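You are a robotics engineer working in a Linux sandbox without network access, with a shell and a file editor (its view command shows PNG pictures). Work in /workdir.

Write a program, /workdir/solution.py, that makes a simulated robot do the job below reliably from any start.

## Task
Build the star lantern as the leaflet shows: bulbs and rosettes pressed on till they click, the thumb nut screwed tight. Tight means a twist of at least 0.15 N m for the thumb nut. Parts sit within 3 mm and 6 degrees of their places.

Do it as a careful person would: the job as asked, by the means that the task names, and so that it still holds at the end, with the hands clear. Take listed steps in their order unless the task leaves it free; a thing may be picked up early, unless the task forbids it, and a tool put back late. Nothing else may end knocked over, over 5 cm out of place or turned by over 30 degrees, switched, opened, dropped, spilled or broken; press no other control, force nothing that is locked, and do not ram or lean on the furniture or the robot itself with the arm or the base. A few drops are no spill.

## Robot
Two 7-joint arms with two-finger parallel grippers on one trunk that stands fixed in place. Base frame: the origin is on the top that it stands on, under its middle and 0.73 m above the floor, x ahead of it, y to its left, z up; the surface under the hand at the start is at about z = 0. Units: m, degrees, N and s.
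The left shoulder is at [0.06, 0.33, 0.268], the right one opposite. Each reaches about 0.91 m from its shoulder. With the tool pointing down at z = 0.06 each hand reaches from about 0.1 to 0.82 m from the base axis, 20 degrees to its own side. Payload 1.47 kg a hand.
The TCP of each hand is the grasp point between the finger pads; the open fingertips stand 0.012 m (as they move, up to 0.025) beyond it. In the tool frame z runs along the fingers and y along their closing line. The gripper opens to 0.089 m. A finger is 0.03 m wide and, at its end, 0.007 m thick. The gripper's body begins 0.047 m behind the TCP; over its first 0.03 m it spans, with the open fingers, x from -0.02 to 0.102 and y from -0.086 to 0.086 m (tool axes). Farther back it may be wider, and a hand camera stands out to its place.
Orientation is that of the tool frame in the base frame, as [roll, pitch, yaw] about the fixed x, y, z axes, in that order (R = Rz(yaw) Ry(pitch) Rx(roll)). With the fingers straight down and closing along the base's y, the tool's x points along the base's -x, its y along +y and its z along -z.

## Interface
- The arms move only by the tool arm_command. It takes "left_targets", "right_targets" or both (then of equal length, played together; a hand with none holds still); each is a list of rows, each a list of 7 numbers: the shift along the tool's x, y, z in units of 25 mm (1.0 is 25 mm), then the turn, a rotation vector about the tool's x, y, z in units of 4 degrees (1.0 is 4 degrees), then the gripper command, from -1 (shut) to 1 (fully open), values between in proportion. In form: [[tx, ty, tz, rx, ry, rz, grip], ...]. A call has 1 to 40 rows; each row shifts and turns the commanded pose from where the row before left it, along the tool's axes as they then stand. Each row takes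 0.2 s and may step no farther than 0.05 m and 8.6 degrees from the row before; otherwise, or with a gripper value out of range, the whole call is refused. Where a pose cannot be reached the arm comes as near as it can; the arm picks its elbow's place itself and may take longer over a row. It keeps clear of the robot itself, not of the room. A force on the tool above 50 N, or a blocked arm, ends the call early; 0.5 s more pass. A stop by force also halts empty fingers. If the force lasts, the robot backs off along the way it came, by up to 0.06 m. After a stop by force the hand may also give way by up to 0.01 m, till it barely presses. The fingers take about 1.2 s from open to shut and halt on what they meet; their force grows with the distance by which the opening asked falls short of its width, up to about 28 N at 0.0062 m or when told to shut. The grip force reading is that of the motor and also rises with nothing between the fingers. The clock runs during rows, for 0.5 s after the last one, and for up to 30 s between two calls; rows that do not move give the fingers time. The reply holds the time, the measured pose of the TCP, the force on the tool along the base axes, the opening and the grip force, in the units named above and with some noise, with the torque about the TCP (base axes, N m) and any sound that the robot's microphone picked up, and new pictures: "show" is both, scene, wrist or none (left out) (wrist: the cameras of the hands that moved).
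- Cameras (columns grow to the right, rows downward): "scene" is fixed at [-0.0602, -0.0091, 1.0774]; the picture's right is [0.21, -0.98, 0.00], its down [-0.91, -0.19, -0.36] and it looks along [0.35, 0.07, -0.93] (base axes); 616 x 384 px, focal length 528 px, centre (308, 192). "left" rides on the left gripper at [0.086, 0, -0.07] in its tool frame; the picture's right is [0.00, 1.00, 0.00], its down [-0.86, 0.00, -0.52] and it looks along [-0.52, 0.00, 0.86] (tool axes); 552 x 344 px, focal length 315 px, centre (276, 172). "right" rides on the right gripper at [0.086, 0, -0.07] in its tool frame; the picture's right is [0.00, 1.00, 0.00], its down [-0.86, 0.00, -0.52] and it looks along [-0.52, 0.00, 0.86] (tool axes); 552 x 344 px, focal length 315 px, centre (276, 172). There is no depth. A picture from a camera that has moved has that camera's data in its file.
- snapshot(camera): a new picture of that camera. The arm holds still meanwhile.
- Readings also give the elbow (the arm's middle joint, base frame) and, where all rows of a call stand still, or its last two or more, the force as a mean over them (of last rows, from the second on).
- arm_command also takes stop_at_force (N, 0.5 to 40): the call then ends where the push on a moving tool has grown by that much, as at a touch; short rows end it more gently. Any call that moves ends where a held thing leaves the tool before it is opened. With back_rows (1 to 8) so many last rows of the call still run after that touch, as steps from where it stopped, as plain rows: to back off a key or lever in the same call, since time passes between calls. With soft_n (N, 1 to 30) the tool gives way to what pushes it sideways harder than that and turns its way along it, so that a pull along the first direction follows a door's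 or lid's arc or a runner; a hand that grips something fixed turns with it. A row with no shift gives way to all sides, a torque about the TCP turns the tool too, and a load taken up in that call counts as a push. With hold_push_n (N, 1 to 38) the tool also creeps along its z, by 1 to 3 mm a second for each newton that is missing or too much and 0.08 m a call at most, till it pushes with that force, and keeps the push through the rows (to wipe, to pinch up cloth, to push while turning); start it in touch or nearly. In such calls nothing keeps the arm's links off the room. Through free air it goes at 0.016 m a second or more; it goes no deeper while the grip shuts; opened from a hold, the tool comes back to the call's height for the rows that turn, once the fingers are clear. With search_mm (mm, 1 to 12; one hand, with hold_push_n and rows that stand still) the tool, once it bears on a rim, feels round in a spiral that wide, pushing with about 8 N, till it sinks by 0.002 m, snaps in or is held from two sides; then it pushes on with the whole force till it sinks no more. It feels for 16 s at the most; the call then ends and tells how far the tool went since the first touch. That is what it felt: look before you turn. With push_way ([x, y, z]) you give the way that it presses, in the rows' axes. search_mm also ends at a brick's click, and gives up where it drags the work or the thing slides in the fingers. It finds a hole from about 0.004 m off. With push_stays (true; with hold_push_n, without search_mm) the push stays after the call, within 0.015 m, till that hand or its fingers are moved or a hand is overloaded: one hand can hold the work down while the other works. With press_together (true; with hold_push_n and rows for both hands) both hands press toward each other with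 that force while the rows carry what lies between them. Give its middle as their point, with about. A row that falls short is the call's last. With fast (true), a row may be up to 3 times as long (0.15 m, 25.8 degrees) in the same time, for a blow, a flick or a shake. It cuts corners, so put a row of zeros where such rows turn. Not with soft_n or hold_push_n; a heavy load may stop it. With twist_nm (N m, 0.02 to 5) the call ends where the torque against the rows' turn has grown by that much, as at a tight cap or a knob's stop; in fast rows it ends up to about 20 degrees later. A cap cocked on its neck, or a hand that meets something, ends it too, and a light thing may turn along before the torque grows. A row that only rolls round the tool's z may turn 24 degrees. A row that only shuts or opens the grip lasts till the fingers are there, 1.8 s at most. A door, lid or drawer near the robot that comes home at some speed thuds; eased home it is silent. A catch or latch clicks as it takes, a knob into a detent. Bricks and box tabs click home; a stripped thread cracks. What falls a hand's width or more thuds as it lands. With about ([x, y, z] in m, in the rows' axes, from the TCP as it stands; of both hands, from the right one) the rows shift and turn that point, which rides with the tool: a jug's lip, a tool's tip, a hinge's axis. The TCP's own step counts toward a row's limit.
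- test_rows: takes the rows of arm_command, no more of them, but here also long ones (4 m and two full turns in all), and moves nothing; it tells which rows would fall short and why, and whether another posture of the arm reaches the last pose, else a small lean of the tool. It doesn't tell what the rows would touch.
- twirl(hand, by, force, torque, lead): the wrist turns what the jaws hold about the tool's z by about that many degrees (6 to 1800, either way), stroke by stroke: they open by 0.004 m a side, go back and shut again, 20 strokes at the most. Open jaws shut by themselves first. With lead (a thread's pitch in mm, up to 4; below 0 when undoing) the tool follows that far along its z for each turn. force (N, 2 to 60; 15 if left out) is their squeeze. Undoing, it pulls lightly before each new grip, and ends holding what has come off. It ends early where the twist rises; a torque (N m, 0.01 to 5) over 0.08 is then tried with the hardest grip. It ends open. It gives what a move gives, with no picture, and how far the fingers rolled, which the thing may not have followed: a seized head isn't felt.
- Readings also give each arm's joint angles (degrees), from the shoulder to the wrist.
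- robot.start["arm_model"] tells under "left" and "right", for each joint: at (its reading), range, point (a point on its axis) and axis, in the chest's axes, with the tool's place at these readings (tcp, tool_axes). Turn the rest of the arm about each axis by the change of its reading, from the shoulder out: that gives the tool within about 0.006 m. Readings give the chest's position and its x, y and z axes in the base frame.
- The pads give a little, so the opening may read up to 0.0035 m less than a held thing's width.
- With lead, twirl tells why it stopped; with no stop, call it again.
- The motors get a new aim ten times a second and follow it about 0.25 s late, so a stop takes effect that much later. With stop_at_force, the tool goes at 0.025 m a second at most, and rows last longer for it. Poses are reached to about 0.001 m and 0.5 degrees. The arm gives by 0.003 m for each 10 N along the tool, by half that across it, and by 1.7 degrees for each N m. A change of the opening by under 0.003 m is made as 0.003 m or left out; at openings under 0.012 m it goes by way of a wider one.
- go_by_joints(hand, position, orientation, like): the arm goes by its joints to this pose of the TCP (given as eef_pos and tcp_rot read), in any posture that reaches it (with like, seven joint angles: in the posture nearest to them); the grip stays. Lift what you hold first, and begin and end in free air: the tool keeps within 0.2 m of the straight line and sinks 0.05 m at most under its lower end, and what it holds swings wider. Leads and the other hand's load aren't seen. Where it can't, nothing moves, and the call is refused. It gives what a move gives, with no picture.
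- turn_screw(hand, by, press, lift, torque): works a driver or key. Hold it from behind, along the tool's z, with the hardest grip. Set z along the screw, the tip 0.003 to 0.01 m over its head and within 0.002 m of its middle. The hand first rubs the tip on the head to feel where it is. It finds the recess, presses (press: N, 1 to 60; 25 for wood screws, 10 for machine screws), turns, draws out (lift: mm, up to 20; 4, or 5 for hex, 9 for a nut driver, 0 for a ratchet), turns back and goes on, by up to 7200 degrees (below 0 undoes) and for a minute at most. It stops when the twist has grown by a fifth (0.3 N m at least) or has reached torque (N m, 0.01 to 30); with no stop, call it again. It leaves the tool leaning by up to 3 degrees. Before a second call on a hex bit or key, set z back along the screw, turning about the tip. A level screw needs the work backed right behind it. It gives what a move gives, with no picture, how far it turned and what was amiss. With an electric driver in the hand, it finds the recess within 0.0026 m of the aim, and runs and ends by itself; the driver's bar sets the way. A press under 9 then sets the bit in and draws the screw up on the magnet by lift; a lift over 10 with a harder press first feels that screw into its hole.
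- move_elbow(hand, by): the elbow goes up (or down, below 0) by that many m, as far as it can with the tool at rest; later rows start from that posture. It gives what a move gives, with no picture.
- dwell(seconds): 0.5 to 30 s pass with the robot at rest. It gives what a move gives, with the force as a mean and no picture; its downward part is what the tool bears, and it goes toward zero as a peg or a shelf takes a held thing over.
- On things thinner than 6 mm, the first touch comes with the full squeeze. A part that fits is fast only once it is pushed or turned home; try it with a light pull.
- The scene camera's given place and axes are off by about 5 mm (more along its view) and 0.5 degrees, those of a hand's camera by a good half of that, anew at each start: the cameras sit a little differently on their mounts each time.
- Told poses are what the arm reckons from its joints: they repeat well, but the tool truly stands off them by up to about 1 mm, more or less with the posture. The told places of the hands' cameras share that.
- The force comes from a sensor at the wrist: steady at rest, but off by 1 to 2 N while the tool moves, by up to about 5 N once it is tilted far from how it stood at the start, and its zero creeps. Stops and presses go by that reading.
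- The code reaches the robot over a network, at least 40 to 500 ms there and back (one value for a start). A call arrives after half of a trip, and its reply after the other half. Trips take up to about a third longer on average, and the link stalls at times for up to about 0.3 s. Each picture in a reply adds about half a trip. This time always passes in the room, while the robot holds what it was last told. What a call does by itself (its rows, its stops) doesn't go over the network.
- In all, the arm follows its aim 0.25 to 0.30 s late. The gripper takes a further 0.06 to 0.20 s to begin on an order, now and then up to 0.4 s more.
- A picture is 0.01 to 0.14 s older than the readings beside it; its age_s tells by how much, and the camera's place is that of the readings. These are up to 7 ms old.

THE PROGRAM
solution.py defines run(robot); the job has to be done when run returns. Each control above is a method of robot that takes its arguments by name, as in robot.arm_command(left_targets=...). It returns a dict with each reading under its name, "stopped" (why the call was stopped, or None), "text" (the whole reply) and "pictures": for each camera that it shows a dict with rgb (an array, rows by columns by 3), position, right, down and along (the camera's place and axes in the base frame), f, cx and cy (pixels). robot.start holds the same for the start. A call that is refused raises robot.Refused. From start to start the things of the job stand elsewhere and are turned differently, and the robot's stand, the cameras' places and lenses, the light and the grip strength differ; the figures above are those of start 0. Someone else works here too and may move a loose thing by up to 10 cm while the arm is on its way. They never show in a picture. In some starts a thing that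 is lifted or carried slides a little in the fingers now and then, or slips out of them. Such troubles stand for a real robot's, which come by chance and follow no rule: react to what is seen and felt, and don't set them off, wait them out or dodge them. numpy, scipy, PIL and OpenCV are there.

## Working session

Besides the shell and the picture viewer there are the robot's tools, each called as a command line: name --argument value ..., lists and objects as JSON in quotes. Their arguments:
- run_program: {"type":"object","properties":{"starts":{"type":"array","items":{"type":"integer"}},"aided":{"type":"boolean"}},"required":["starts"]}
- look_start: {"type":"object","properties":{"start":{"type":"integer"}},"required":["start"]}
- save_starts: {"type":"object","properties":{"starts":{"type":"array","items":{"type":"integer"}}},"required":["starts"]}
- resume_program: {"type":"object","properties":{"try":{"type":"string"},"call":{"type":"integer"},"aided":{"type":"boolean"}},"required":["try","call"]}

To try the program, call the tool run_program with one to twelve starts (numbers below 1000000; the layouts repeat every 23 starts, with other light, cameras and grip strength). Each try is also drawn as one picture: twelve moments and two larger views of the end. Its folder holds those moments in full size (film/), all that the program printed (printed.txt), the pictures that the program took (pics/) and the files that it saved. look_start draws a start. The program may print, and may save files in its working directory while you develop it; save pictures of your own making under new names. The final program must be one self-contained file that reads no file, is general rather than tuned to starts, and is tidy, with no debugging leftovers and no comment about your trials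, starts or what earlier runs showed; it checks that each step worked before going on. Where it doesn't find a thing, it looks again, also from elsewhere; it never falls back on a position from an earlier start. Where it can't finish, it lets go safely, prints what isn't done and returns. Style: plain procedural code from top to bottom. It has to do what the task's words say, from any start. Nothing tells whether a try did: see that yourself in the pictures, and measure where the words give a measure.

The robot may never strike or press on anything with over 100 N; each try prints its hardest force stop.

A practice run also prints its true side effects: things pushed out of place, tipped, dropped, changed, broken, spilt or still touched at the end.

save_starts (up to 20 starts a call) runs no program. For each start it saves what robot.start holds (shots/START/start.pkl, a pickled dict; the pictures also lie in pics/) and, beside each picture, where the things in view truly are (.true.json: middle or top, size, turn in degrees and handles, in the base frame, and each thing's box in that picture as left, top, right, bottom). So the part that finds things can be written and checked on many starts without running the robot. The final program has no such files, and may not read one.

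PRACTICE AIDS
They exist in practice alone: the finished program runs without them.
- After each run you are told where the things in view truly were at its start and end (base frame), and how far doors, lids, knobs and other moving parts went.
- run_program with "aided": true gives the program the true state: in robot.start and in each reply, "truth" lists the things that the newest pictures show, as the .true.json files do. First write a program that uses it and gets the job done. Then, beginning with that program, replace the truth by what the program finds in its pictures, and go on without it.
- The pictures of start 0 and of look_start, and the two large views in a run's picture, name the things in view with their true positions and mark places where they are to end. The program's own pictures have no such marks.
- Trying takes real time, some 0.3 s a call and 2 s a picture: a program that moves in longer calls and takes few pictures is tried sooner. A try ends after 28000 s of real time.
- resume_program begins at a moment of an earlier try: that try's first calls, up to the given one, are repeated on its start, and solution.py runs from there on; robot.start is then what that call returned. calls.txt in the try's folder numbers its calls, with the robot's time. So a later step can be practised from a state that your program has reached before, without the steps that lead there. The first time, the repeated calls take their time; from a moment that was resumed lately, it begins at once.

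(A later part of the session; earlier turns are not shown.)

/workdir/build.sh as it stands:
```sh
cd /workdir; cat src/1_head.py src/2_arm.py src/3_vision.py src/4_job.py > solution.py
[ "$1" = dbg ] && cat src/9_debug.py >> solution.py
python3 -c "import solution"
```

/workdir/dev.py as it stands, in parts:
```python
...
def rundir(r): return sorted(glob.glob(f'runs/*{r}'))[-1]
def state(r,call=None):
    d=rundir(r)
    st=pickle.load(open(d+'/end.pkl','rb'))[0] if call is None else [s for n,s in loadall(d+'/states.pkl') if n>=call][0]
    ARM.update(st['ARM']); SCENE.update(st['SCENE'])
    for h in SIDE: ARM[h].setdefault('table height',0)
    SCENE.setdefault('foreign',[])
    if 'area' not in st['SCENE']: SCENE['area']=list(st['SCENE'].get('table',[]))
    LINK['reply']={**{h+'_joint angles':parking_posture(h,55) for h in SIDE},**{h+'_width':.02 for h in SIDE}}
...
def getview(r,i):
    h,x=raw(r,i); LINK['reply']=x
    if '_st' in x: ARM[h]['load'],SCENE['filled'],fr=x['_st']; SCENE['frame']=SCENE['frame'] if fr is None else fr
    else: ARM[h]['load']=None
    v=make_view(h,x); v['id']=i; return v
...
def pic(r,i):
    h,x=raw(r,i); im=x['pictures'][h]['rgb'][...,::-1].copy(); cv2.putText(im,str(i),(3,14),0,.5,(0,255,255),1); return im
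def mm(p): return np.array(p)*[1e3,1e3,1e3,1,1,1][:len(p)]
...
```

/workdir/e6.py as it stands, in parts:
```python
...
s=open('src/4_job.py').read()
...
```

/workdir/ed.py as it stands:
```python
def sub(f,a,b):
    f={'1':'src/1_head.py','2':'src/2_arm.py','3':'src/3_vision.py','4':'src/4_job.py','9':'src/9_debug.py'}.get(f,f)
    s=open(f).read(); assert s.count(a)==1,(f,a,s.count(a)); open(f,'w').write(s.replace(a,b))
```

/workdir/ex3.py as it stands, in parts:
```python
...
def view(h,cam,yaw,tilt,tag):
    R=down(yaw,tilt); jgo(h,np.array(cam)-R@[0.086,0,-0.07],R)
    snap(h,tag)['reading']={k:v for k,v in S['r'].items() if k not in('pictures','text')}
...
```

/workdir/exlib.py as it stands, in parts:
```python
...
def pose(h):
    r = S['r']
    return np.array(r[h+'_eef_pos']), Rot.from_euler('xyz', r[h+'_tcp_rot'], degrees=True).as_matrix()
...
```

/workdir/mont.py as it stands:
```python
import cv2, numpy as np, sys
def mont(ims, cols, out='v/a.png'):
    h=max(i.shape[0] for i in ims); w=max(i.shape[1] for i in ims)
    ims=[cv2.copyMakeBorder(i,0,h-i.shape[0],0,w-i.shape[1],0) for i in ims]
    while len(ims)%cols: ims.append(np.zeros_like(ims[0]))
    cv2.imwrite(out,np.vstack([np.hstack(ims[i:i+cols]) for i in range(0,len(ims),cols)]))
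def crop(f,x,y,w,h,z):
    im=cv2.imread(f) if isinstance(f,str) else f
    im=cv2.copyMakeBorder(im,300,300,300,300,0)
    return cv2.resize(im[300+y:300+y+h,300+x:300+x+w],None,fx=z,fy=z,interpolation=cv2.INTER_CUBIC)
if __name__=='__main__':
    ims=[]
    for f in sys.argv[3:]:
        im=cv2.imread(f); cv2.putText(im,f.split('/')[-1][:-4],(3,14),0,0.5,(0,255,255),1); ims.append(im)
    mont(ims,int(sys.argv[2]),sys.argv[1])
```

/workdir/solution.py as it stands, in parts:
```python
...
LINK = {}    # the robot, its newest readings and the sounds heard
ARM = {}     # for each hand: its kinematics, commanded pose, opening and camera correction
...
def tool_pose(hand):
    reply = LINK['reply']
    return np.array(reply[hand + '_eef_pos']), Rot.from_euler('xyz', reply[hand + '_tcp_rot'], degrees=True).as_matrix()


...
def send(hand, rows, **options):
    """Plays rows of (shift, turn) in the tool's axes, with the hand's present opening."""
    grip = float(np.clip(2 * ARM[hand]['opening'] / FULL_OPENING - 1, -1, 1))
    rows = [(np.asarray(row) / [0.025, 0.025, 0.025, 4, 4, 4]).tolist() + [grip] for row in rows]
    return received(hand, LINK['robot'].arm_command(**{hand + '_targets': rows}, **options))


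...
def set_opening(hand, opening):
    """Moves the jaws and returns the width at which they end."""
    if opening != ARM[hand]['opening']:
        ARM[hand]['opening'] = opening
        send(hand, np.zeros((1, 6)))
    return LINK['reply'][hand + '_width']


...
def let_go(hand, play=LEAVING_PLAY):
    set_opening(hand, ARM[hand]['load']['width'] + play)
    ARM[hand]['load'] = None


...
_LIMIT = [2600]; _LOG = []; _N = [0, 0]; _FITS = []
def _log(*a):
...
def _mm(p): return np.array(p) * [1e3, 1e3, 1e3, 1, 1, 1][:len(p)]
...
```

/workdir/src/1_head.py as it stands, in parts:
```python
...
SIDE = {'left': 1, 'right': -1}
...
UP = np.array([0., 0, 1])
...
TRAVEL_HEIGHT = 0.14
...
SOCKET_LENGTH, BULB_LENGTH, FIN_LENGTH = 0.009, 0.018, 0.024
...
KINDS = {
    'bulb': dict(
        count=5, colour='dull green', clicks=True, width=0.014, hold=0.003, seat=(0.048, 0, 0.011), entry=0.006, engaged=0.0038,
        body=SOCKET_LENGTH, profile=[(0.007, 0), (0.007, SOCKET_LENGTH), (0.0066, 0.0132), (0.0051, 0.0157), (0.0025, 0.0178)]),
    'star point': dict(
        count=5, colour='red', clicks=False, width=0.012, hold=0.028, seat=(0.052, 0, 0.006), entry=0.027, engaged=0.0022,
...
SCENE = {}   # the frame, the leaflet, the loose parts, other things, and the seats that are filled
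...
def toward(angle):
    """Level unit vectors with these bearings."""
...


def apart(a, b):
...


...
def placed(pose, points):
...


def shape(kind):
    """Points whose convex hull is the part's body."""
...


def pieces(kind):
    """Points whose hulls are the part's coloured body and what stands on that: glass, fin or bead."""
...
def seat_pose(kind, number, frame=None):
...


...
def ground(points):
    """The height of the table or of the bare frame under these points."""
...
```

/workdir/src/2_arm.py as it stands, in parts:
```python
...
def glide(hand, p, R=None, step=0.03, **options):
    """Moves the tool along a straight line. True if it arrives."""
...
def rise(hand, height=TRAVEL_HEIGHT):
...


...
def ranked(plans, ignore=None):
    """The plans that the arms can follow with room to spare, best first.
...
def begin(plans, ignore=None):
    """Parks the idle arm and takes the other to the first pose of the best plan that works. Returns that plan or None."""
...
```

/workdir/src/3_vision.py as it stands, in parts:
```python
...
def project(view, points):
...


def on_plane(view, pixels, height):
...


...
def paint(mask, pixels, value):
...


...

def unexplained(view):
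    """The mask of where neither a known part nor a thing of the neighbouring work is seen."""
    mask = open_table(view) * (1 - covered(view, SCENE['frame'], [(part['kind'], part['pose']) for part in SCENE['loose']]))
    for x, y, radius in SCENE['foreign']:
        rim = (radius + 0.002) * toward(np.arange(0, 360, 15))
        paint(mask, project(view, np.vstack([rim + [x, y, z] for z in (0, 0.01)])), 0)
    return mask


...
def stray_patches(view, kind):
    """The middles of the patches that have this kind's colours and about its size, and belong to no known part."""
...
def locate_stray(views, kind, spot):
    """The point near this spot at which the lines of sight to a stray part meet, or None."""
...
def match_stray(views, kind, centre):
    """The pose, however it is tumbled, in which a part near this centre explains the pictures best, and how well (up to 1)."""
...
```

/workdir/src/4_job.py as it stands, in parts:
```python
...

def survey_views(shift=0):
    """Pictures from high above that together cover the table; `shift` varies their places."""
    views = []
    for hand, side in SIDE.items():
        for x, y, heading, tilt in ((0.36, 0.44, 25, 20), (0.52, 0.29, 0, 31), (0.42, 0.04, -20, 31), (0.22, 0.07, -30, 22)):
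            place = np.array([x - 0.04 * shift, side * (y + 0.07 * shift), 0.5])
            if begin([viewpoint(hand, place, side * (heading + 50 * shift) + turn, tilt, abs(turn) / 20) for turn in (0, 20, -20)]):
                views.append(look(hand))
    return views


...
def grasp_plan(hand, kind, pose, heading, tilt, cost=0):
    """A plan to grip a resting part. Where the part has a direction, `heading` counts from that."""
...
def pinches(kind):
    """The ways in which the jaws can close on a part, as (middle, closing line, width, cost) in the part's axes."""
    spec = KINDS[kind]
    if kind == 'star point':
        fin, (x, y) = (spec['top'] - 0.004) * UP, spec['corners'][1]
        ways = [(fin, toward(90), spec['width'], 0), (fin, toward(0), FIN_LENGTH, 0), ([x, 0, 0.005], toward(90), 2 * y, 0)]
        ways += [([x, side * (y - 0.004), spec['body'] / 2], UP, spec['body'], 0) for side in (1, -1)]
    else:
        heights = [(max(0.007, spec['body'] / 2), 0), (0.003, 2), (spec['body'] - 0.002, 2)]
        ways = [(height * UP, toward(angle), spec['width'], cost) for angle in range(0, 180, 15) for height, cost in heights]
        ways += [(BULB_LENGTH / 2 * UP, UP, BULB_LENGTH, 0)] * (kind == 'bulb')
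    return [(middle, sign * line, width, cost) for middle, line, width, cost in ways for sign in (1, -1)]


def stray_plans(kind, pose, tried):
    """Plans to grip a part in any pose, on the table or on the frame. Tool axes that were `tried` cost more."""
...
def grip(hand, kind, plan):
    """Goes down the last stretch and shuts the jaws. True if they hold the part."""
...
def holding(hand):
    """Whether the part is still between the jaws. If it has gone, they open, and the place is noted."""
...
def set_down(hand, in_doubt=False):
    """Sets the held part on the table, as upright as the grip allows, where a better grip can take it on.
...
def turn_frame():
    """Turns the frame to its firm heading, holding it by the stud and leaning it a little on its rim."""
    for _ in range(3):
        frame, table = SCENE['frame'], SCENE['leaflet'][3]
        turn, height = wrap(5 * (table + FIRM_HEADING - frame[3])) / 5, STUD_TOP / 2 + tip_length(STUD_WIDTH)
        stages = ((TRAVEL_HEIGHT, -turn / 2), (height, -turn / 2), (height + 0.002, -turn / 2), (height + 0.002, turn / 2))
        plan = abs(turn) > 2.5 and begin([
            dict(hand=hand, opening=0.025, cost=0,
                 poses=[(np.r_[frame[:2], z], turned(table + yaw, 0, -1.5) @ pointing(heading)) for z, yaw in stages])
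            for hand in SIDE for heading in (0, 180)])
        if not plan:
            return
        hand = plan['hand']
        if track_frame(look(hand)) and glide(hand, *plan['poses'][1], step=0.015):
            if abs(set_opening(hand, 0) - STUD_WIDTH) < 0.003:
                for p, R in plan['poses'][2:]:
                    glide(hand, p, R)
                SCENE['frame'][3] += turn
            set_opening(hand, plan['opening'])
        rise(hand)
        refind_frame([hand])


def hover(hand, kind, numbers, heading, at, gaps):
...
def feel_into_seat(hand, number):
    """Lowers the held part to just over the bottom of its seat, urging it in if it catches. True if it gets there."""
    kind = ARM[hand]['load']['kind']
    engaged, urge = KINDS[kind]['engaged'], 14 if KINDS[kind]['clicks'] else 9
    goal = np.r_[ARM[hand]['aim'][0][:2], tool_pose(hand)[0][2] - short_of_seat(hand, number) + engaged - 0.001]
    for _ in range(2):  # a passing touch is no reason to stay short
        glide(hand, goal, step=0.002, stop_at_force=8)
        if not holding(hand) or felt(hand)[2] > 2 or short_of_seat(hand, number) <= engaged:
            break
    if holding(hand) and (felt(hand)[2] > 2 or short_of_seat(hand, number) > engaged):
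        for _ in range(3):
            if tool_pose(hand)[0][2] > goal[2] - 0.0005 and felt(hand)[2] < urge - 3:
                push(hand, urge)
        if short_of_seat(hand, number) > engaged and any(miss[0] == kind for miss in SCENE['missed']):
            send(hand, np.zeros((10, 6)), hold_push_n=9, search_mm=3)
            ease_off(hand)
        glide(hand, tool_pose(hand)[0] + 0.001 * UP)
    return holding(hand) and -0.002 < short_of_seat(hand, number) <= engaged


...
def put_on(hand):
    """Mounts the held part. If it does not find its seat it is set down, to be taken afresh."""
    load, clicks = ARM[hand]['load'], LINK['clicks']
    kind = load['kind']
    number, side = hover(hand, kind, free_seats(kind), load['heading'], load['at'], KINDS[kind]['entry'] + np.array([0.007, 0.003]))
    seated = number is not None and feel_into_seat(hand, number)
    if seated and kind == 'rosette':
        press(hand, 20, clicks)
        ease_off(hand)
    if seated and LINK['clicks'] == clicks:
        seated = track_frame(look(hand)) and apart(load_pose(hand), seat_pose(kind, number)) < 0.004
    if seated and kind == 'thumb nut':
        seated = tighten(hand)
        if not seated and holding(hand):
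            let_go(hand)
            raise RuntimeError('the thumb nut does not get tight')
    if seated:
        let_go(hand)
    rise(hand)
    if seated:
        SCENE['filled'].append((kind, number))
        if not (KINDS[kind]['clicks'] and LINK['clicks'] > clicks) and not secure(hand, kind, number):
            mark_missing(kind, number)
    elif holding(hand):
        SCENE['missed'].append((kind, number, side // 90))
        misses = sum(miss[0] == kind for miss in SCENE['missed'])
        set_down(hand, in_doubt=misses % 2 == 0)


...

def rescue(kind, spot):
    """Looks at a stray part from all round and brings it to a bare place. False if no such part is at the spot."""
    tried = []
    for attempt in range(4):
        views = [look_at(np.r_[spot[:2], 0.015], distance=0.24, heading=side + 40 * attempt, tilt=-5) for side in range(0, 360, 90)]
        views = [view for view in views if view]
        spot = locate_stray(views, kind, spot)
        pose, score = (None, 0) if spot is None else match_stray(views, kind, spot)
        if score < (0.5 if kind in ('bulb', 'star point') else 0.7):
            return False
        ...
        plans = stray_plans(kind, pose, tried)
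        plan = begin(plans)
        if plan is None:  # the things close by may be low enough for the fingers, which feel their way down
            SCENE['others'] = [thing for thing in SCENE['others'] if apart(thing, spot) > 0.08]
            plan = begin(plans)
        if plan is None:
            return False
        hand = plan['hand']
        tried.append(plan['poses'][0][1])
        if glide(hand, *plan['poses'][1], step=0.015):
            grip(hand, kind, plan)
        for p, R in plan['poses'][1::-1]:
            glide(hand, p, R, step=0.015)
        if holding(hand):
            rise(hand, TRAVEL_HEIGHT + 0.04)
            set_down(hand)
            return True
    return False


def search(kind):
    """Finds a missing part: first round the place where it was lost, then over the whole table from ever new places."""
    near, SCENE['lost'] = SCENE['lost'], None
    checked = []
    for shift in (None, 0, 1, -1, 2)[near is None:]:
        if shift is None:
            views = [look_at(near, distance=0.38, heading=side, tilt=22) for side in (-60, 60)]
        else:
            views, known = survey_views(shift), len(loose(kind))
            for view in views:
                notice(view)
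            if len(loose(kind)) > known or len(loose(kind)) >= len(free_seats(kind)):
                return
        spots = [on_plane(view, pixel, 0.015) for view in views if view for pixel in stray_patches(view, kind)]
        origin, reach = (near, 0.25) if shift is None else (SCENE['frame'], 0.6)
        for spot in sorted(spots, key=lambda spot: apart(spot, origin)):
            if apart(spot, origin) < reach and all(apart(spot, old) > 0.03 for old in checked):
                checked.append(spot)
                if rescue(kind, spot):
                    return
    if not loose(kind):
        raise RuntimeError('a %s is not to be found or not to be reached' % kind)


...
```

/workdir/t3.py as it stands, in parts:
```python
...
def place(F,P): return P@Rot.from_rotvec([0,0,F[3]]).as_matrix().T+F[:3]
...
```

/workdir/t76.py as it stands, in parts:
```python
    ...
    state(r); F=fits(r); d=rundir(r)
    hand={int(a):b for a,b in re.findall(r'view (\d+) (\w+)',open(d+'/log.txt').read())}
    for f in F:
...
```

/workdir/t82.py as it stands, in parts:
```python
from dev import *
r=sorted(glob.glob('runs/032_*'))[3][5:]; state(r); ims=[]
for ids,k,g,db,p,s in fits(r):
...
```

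View /workdir/v/a.png

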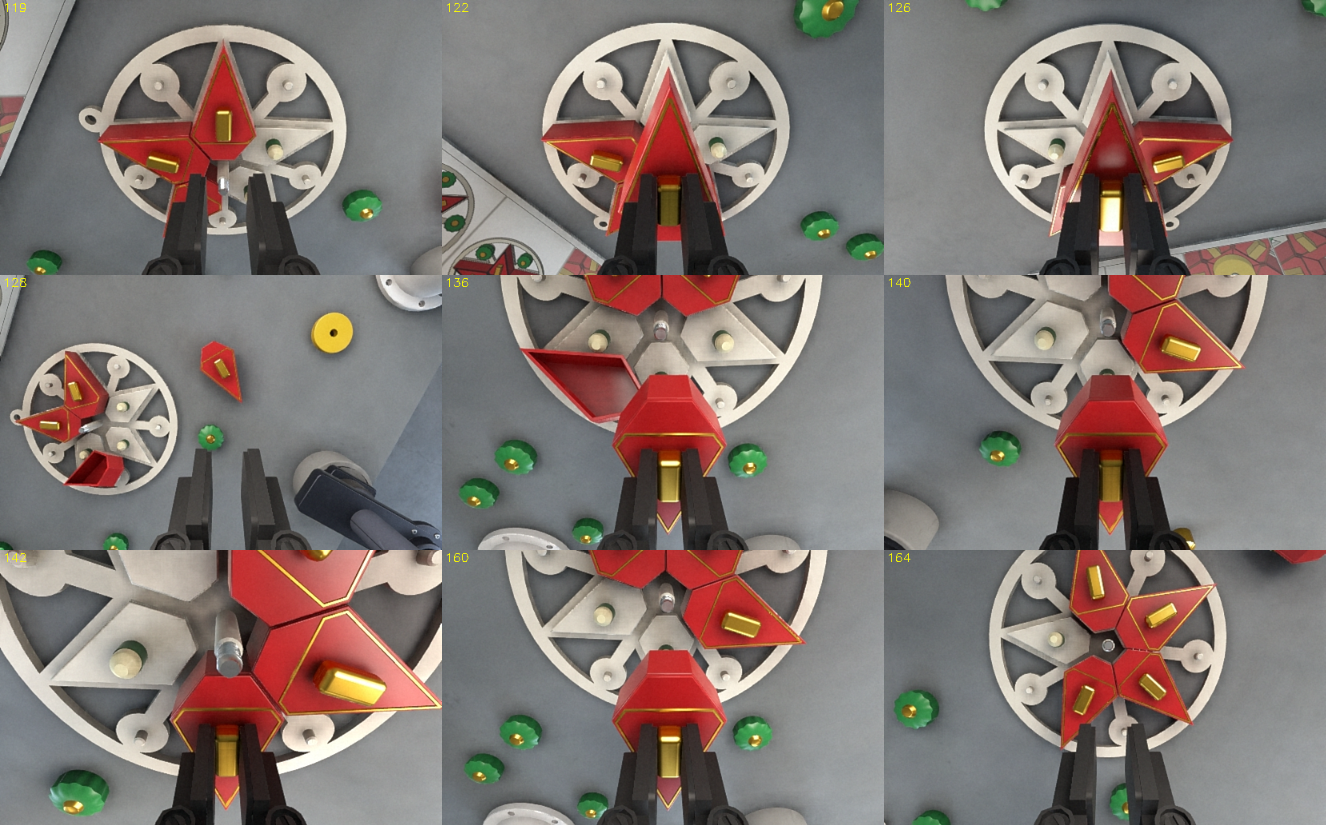

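```bash
cd /workdir && cat > t87.py <<'E'
import glob,re,collections
C=collections.Counter(); L=collections.defaultdict(list)
for f in sorted(glob.glob('runs/02[347]_*/log.txt')+glob.glob('runs/03*/log.txt')):
    kind=None; cur=None
    for l in open(f):
        m=re.search(r'PICK (bulb|star point|rosette|centre disc|thumb nut)',l)
        if m: kind=m[1]
        if 'PUT_ON' in l: cur=dict(s=[],srch=0,dn=0,slip=0,n=l.split()[0],h=l.split()[-1][0])
        if cur is None: continue
        if ' short ' in l and 'fall' not in l: cur['s'].append(l.split()[3])
        if 'search_mm' in l: cur['srch']=1; cur['s'].append('S')
        if 'SET_DOWN' in l: cur['dn']=1
        if 'left the tool' in l: cur['slip']=1
        if 'end put_on' in l:
            C[kind,'srch' if cur['srch'] else '-','slip' if cur['slip'] else 'miss' if cur['dn'] else 'ok']+=1
            if cur['dn'] or cur['srch']: L[kind].append('%s@%s%s:%s%s'%(f[5:-8].replace('_start','/'),cur['n'],cur['h'],','.join(cur['s'][1:]),' dn'*cur['dn']))
            cur=None
for k in sorted(C): print(k,C[k])
for k in L: print(k,'; '.join(L[k]))
E
python3 t87.py
```

```text
('bulb', '-', 'miss') 16
('bulb', '-', 'ok') 411
('bulb', 'srch', 'ok') 1
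('centre disc', '-', 'ok') 60
('rosette', '-', 'miss') 5
('rosette', '-', 'ok') 324
('rosette', '-', 'slip') 2
('rosette', 'srch', 'ok') 1
('star point', '-', 'miss') 15
('star point', '-', 'ok') 338
('star point', '-', 'slip') 6
('star point', 'srch', 'miss') 6
('star point', 'srch', 'ok') 2
('thumb nut', '-', 'miss') 5
('thumb nut', '-', 'ok') 57
('thumb nut', 'srch', 'miss') 2
('thumb nut', 'srch', 'ok') 1
rosette 023/1@620r:8.3,8.5,9.4 dn; 027/44@622r:6.9,7.9 dn; 027/44@694l:10.8,10.6,S,2.7; 027/46@725r:6.6,6.7,8.2 dn; 030/52@583l:7.0,8.0 dn; 036/12@688r:7.1,8.6 dn
bulb 023/12@425l: dn; 023/16@330r: dn; 023/16@350r: dn; 023/16@625l: dn; 023/16@645l: dn; 023/16@665l: dn; 023/16@685l: dn; 023/18@276l:5.3,6.9 dn; 023/21@140r:3.9,4.3 dn; 023/21@359r:6.2,S,2.8; 023/7@541r: dn; 023/7@633r: dn; 023/7@653r: dn; 024/12@224r:3.9,4.5 dn; 024/19@88l:2.4,2.4 dn; 024/9@134l:2.6,2.6 dn; 027/46@170r:4.9,5.5 dn
star point 023/6@523l:4.2,4.2,5.2 dn; 023/6@548l:2.8,S,2.7 dn; 027/44@431r:4.0,5.5 dn; 027/45@408l:2.4,0.7,2.5 dn; 027/45@552r:4.3,S,0.1; 027/46@421r:2.3,2.2,3.7 dn; 027/46@467r:2.9,S,-0.9 dn; 027/46@495r:4.1,S,1.3; 027/48@480r:2.3,3.6 dn; 027/50@475r:3.5,4.1 dn; 030/53@391r:4.1,4.1,4.9 dn; 030/54@491r:5.8,5.8,6.2 dn; 030/56@368r:4.6,6.4 dn; 030/56@451l:4.6,4.1,S,2.9 dn; 031/66@379r:26.8,24.7,25.5 dn; 031/71@479r:26.8,16.7,17.2 dn; 031/74@338l:7.9,7.7,9.5 dn; 032/74@405r:2.6,2.5,2.8 dn; 032/79@458l:3.4,5.2 dn; 035/6@495r:2.8,3.4 dn; 035/6@697l:3.1,S,3.4 dn; 036/10@474r:7.0,7.0,7.0,6.9,7.4 dn; 036/8@653l:3.0,4.9 dn; 036/8@678l:3.8,S,3.1 dn; 036/8@739l:27.5,27.0,27.0,25.0,S,6.1 dn
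thumb nut 024/21@1172r:11.6,12.6 dn; 024/21@1336r:11.7,S,5.9; 024/7@1313r:13.3,13.3,14.1 dn; 024/7@1338r:12.8,12.8,S,13.6 dn; 027/46@801r:11.4,12.2 dn; 030/53@1151r:13.3,13.3,14.1 dn; 036/1@1045l:11.8,11.5,12.1 dn; 036/1@1080l:11.0,S,1.0 dn
```

```bash
cd /workdir && grep STRAY runs/036_start3/log.txt | tail -1; cat > t88.py <<'E'
from dev import *
import re
r='036_start3'; state(r,394)
l=[l for l in open(rundir(r)+'/log.txt') if 'STRAY' in l][-1]; ids=eval(re.search(r'\[[0-9, ]*\]',l)[0])
V=[getview(r,i) for i in ids]; spot=locate_stray(V,'bulb',np.array([.222,-.017,.015])); pose,s=match_stray(V,'bulb',spot); print(mm(pose),s,mm(SCENE['frame']))
pickle.dump(pose,open('/tmp/pose.pkl','wb'))
for dz in (0,.0005,.001,.002):
    P=stray_plans('bulb',pose+[0,0,dz,0,0,0],[]); print(dz,len(P),len(ranked(P)) if P else 0)
ims=[]
for v in V:
    u=project(v,pose[:3]).astype(int); ims.append(crop(pic(r,v['id']),u[0]-55,u[1]-55,110,110,3))
mont(ims,4)
E
python3 t88.py
```

```text
 409  635.2   STRAY bulb [79, 80, 81, 82] [220.6 -17.5   8.2] [213.5 -16.3   7.9 152.4  86.6 163.1] lean 93 score 0.83
[213.5 -16.3   7.9 152.4  86.6 163.1] 0.8274028301239014 [290.9  -4.5  -0.4 239.1   0.    0. ]
0 0 0
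0.0005 0 0
0.001 0 0
0.002 4 4
```

View /workdir/v/a.png

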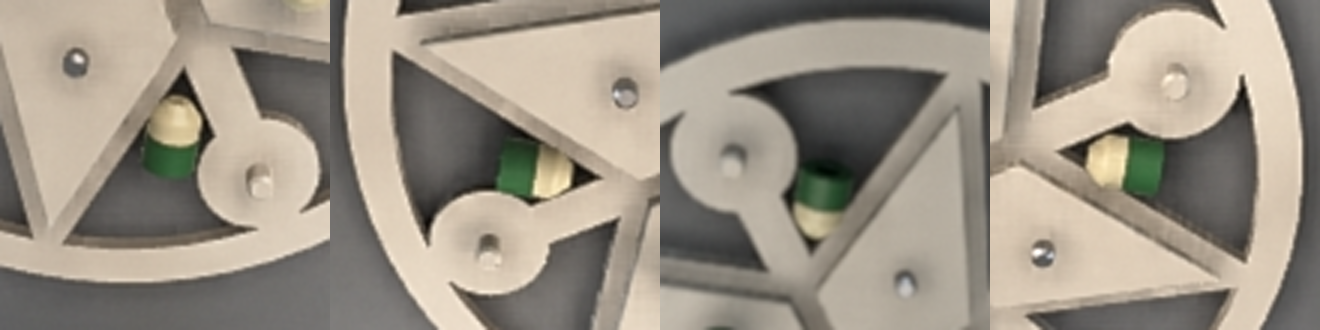

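```bash
cd /workdir && cat > t89.py <<'E'
from dev import *
import dev
r='036_start3'; state(r,394); rng=np.random.default_rng(0)
P=[]
while len(P)<40:
    c=placed(SCENE['frame'],rng.uniform(.05,.105)*toward(rng.uniform(0,360))); yaw=rng.uniform(0,360)
    pose=np.r_[c[:2]-.009*toward(yaw)[:2],.007,yaw,90,0]; pts=placed(pose,shape('bulb'))
    if (pts[:,2]-ground(pts)).min()>-.0005: P.append(pose)
P.append(pickle.load(open('/tmp/pose.pkl','rb')))
p0=dev.pinches
def p1(kind): return p0(kind)+[(BULB_LENGTH/2*UP+.002*toward(a),s*UP,BULB_LENGTH,2) for a in range(0,360,45) for s in (1,-1)]
for name,f,play in (('now',p0,.011),('off',p1,.011),('narrow',p0,.006),('both',p1,.006)):
    dev.pinches=f; dev.TAKING_PLAY=play
    print(name,[len(dev.stray_plans('bulb',p,[]))//4 for p in P])
E
python3 t89.py; python3 - <<'E'
import glob,re,numpy as np
for f in sorted(glob.glob('/workdir/runs/02[347]_*/log.txt')+glob.glob('/workdir/runs/03*/log.txt')):
    fr=None; pend=[]
    for l in open(f):
        m=re.search(r'fit frame \[[0-9, ]*\] \[ *(\S+) +(\S+)',l)
        if m and float(l.split()[-1])>.5: fr=np.array([float(m[1]),float(m[2])])
        m=re.search(r'STRAY (\D+) \[[0-9, ]*\] \[ *(\S+) +(\S+) +(\S+?) *\].*lean (\d+) score (\S+)',l)
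        if m:
            d=np.hypot(*(np.array([float(m[2]),float(m[3])])-fr))
            if d<112: pend.append('%s r%.0f z%s l%s s%s'%(m[1][:3],d,m[4],m[5],m[6]))
        if 'end rescue' in l and pend: print(f[14:-8],l.split()[0],pend,l.split()[-1]); pend=[]
E
```

```text
now [3, 17, 4, 4, 4, 3, 4, 5, 3, 4, 6, 4, 1, 8, 1, 5, 3, 5, 6, 3, 4, 9, 4, 28, 1, 4, 0, 1, 6, 0, 4, 1, 4, 5, 8, 24, 6, 23, 6, 4, 0]
off [23, 17, 24, 24, 24, 23, 23, 5, 20, 12, 6, 24, 21, 63, 21, 5, 3, 25, 6, 23, 23, 51, 24, 33, 26, 24, 1, 20, 25, 11, 17, 21, 24, 5, 66, 24, 54, 23, 26, 34, 1]
narrow [6, 27, 6, 14, 11, 4, 15, 30, 4, 4, 28, 13, 4, 8, 15, 11, 10, 15, 30, 8, 9, 11, 13, 43, 10, 18, 3, 7, 15, 8, 9, 1, 18, 6, 8, 36, 8, 36, 7, 6, 1]
both [26, 27, 26, 34, 31, 24, 43, 38, 23, 18, 28, 33, 25, 64, 35, 18, 12, 62, 30, 28, 16, 69, 33, 62, 41, 38, 15, 32, 34, 34, 35, 26, 42, 7, 66, 48, 65, 36, 27, 51, 2]
023_start16 151 ['bul r48 z4.5 l40 s0.00'] False
023_start16 506 ['bul r49 z2.7 l16 s-1.89'] False
023_start16 829 ['bul r49 z4.2 l29 s0.00'] False
023_start17 147 ['bul r48 z3.9 l30 s0.00'] False
023_start19 327 ['bul r48 z3.8 l17 s-1.35'] False
023_start19 391 ['bul r49 z4.1 l28 s0.00'] False
023_start21 434 ['bul r48 z3.7 l19 s-1.98'] False
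023_start7 164 ['bul r48 z3.5 l22 s-1.53'] False
023_start7 350 ['bul r49 z2.9 l29 s0.00'] False
023_start7 733 ['bul r48 z2.3 l31 s-0.04'] False
023_start7 821 ['bul r48 z3.7 l3 s0.19'] False
024_start15 924 ['ros r107 z15.4 l23 s0.84'] True
024_start16 318 ['bul r93 z5.7 l92 s0.79'] False
024_start16 731 ['bul r93 z6.7 l93 s0.78'] True
024_start18 905 ['ros r87 z17.9 l94 s0.91'] False
027_start41 543 ['sta r72 z27.5 l20 s0.64'] True
035_start11 126 ['bul r95 z7.6 l100 s0.83'] True
035_start12 156 ['bul r94 z7.1 l85 s0.85'] True
035_start6 878 ['ros r109 z12.3 l3 s0.86'] True
036_start0 240 ['bul r82 z7. l96 s0.80'] True
036_start1 1024 ['thu r99 z52.7 l73 s0.80'] True
036_start3 409 ['bul r71 z8.2 l93 s0.83'] False
036_start8 209 ['bul r85 z8. l126 s0.86'] True
036_start8 264 ['bul r94 z6.4 l96 s0.85'] True
036_start8 831 ['sta r104 z23.6 l154 s0.97'] True
```

```bash
cd /workdir && cat > e13.py <<'E'
from ed import sub
sub('4','''        ways += [(BULB_LENGTH / 2 * UP, UP, BULB_LENGTH, 0)] * (kind == 'bulb')
''','''    if kind == 'bulb':  # also end to end, and off its axis where the fingers cannot get that low
        ways += [(BULB_LENGTH / 2 * UP, UP, BULB_LENGTH, 0)]
        ways += [(BULB_LENGTH / 2 * UP + 0.002 * toward(angle), UP, BULB_LENGTH, 4) for angle in range(0, 360, 45)]
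''')
sub('3','''def unexplained(view):
''','''def on_star_points(view):
    """The mask of green and gold things that lie on top of the mounted star points."""
    red, rest = np.zeros((2, *view['free'].shape), np.float32)
    for kind, number in SCENE['filled']:
        if kind != 'bulb':
            body, top = [project(view, placed(seat_pose(kind, number), piece)) for piece in pieces(kind)]
            paint(red if kind == 'star point' else rest, body, 1)
            paint(rest, top, 1)
    strange = cv2.medianBlur(np.maximum(view['green'], view['gold']), 5) * view['free']
    return strange * cv2.dilate(red, np.ones((7, 7))) * (1 - cv2.dilate(rest, np.ones((5, 5))))


def unexplained(view):
''')
sub('3','''        paint(mask, project(view, np.vstack([rim + [x, y, z] for z in (0, 0.01)])), 0)
    return mask
''','''        paint(mask, project(view, np.vstack([rim + [x, y, z] for z in (0, 0.01)])), 0)
    return np.maximum(mask, on_star_points(view))
''')
sub('4','''def survey_views(shift=0):
''','''def miss_count(kind):
    return sum(miss[0] == kind for miss in SCENE['missed'])


def survey_views(shift=0):
''')
sub('4',"any(miss[0] == kind for miss in SCENE['missed']):","miss_count(kind) >= (1 if KINDS[kind]['clicks'] else 3):")
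sub('4','''        misses = sum(miss[0] == kind for miss in SCENE['missed'])
        set_down(hand, in_doubt=misses % 2 == 0)
''','''        set_down(hand, in_doubt=miss_count(kind) % 2 == 0)
''')
sub('4','''def rescue(kind, spot):
''','''def fetch(kind, plan):
    """Follows a begun plan to grip a stray part, and sets that down on a bare place. False if the jaws miss it."""
    hand = plan['hand']
    if glide(hand, *plan['poses'][1], step=0.015):
        grip(hand, kind, plan)
    for p, R in plan['poses'][1::-1]:
        glide(hand, p, R, step=0.015)
    if not holding(hand):
        return False
    rise(hand, TRAVEL_HEIGHT + 0.04)
    set_down(hand)
    return True


def feel_for_nut():
    """Takes the thumb nut off the stud if it has stayed there, where the pictures cannot tell it from the disc."""
    pose = seat_pose('thumb nut', 0) + [0, 0, 0.008, 0, 0, 0]
    plan = begin([grasp_plan(hand, 'thumb nut', pose, heading, 0) for hand in SIDE for heading in range(0, 360, 30)])
    return plan is not None and fetch('thumb nut', plan)


def rescue(kind, spot):
''')
sub('4','''        hand = plan['hand']
        tried.append(plan['poses'][0][1])
        if glide(hand, *plan['poses'][1], step=0.015):
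            grip(hand, kind, plan)
        for p, R in plan['poses'][1::-1]:
            glide(hand, p, R, step=0.015)
        if holding(hand):
            rise(hand, TRAVEL_HEIGHT + 0.04)
            set_down(hand)
            return True
''','''        tried.append(plan['poses'][0][1])
        if fetch(kind, plan):
            return True
''')
sub('4','''                if rescue(kind, spot):
                    return
''','''                if rescue(kind, spot):
                    return
        if shift is None and kind == 'thumb nut' and apart(near, SCENE['frame']) < 0.02 and feel_for_nut():
            return
''')
E
python3 e13.py; bash build.sh dbg
cat > t90.py <<'E'
from dev import *
import re
r='036_start12'; state(r)
L=open(rundir(r)+'/log.txt').read(); ids=[int(x) for x in re.findall(r'view (\d+)',L[L.rindex('DROP'):])][:10]
ims=[]
for i in ids:
    v=getview(r,i); print(i,[mm(on_plane(v,p,.015)) for p in stray_patches(v,'thumb nut')])
    u=project(v,SCENE['frame'][:3]+.03*UP).astype(int)
    if 80<u[0]<470 and 60<u[1]<250: ims.append(crop((pic(r,i)*(.4+.6*unexplained(v)[...,None])).astype('u1'),u[0]-110,u[1]-110,220,220,1.5))
mont(ims[:4],4)
# false patches on finished lanterns
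for d in sorted(glob.glob('runs/032_*')):
    r=d[5:]; state(r); L=open(d+'/log.txt').read(); out=[]
    for k,nxt in (('star point','rosette'),('rosette','centre disc'),('centre disc','thumb nut')):
        i=int(re.search(r'view (\d+)',L[L.rindex('INSPECT '+k):])[1]); v=getview(r,i)
        out.append((int(on_star_points(v).sum()),sum(apart(on_plane(v,p,.015),SCENE['frame'])<.12 for p in stray_patches(v,nxt))))
    print(r,out)
E
python3 t90.py
```

```text
179 [array([401.2,   3.5,  15. ]), array([309.9,  39.5,  15. ])]
180 [array([397.7,   7.2,  15. ]), array([310.3,  41.6,  15. ])]
181 [array([444.2,  79. ,  15. ])]
182 []
183 []
184 [array([398.3,  55.6,  15. ]), array([335.8,  24.5,  15. ])]
185 [array([307.4,  84.9,  15. ])]
186 [array([296.9,  75.7,  15. ])]
187 [array([305.8,  53.5,  15. ])]
188 [array([322.7,  57. ,  15. ])]
032_start68 [(1061, np.int64(0)), (1531, 0), (1695, np.int64(1))]
032_start70 [(672, np.int64(0)), (924, 0), (1384, np.int64(2))]
032_start74 [(1371, 0), (1340, np.int64(0)), (1692, np.int64(1))]
032_start79 [(792, 0), (1665, np.int64(1)), (830, np.int64(1))]
032_start80 [(869, 0), (1248, 0), (984, np.int64(2))]
032_start81 [(1339, np.int64(0)), (1106, 0), (1771, np.int64(3))]
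032_start82 [(1043, np.int64(0)), (1060, np.int64(0)), (1161, np.int64(2))]
```

View /workdir/v/a.png

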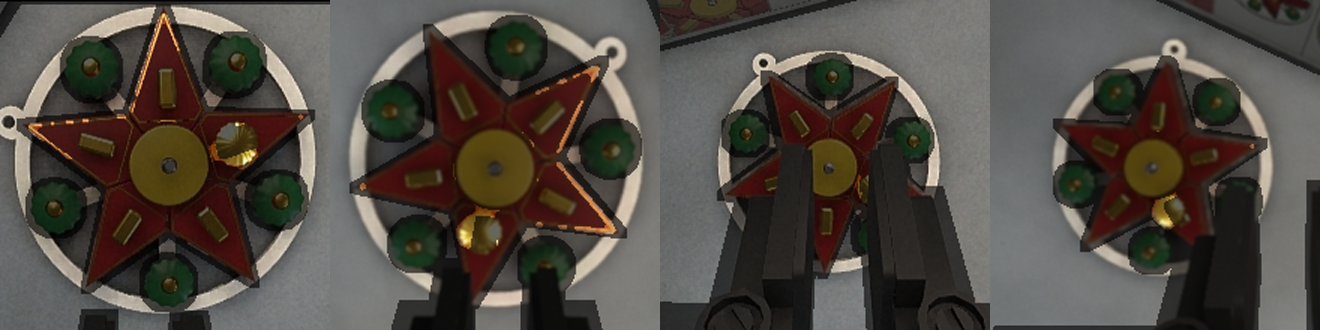

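```bash
cd /workdir && python3 - <<'E'
from ed import sub
sub('3','''    strange = cv2.medianBlur(np.maximum(view['green'], view['gold']), 5) * view['free']
''','''    trim = int(view['f'] * 0.006 / np.linalg.norm(view['place'] - SCENE['frame'][:3])) + 2  # pixels: wider than their gold trim
    strange = cv2.morphologyEx(np.maximum(view['green'], view['gold']), cv2.MORPH_OPEN, np.ones((trim, trim))) * view['free']
''')
E
python3 t90.py
cat > ex16.py <<'E'

import random as _rnd
_LIMIT[0] = 3600
_hover0 = hover
_drops = []
def hover(hand, k, numbers, heading, at, gaps):
    _rnd.seed(repr(LINK['reply']['time']) + repr(at))
    if ARM[hand]['load'] and _drops.count(k) < (2 if k == 'rosette' else 1) and _rnd.random() < {'bulb': 0.2, 'star point': 0.2, 'rosette': 0.3, 'centre disc': 0.8, 'thumb nut': 1}[k]:
        _drops.append(k)
        g = _rnd.choice([0, 0, 0, 0.01, 0.025, 0.045])
        _hover0(hand, k, numbers, heading, at, gaps[:1] + g)
        if holding(hand):
            _log('DROP', k, _mm(tool_pose(hand)[0]), 'g', g)
            set_opening(hand, ARM[hand]['load']['width'] + 0.008)
            send(hand, np.zeros((3, 6)))
            SCENE['lost'] = tool_pose(hand)[0] * [1, 1, 0]
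            let_go(hand)
            print('drop', k[:3], g)
        return None, 0
    return _hover0(hand, k, numbers, heading, at, gaps)
E
bash build.sh dbg; cat ex16.py >> solution.py; python3 -c "import solution"
```

```text
179 [array([309.8,  39.3,  15. ])]
180 [array([310.6,  40.7,  15. ])]
181 []
182 []
183 []
184 [array([341.6,  35.5,  15. ])]
185 [array([307.4,  84.9,  15. ])]
186 [array([296.8,  75.1,  15. ])]
187 [array([305.5,  53.7,  15. ])]
188 [array([322.7,  56.6,  15. ])]
032_start68 [(0, np.int64(0)), (0, 0), (80, 0)]
032_start70 [(0, np.int64(0)), (0, 0), (69, 0)]
032_start74 [(0, 0), (0, np.int64(0)), (80, 0)]
032_start79 [(0, 0), (0, 0), (0, 0)]
032_start80 [(0, 0), (0, 0), (0, np.int64(0))]
032_start81 [(0, np.int64(0)), (3, 0), (89, 0)]
032_start82 [(0, np.int64(0)), (0, np.int64(0)), (21, 0)]
```

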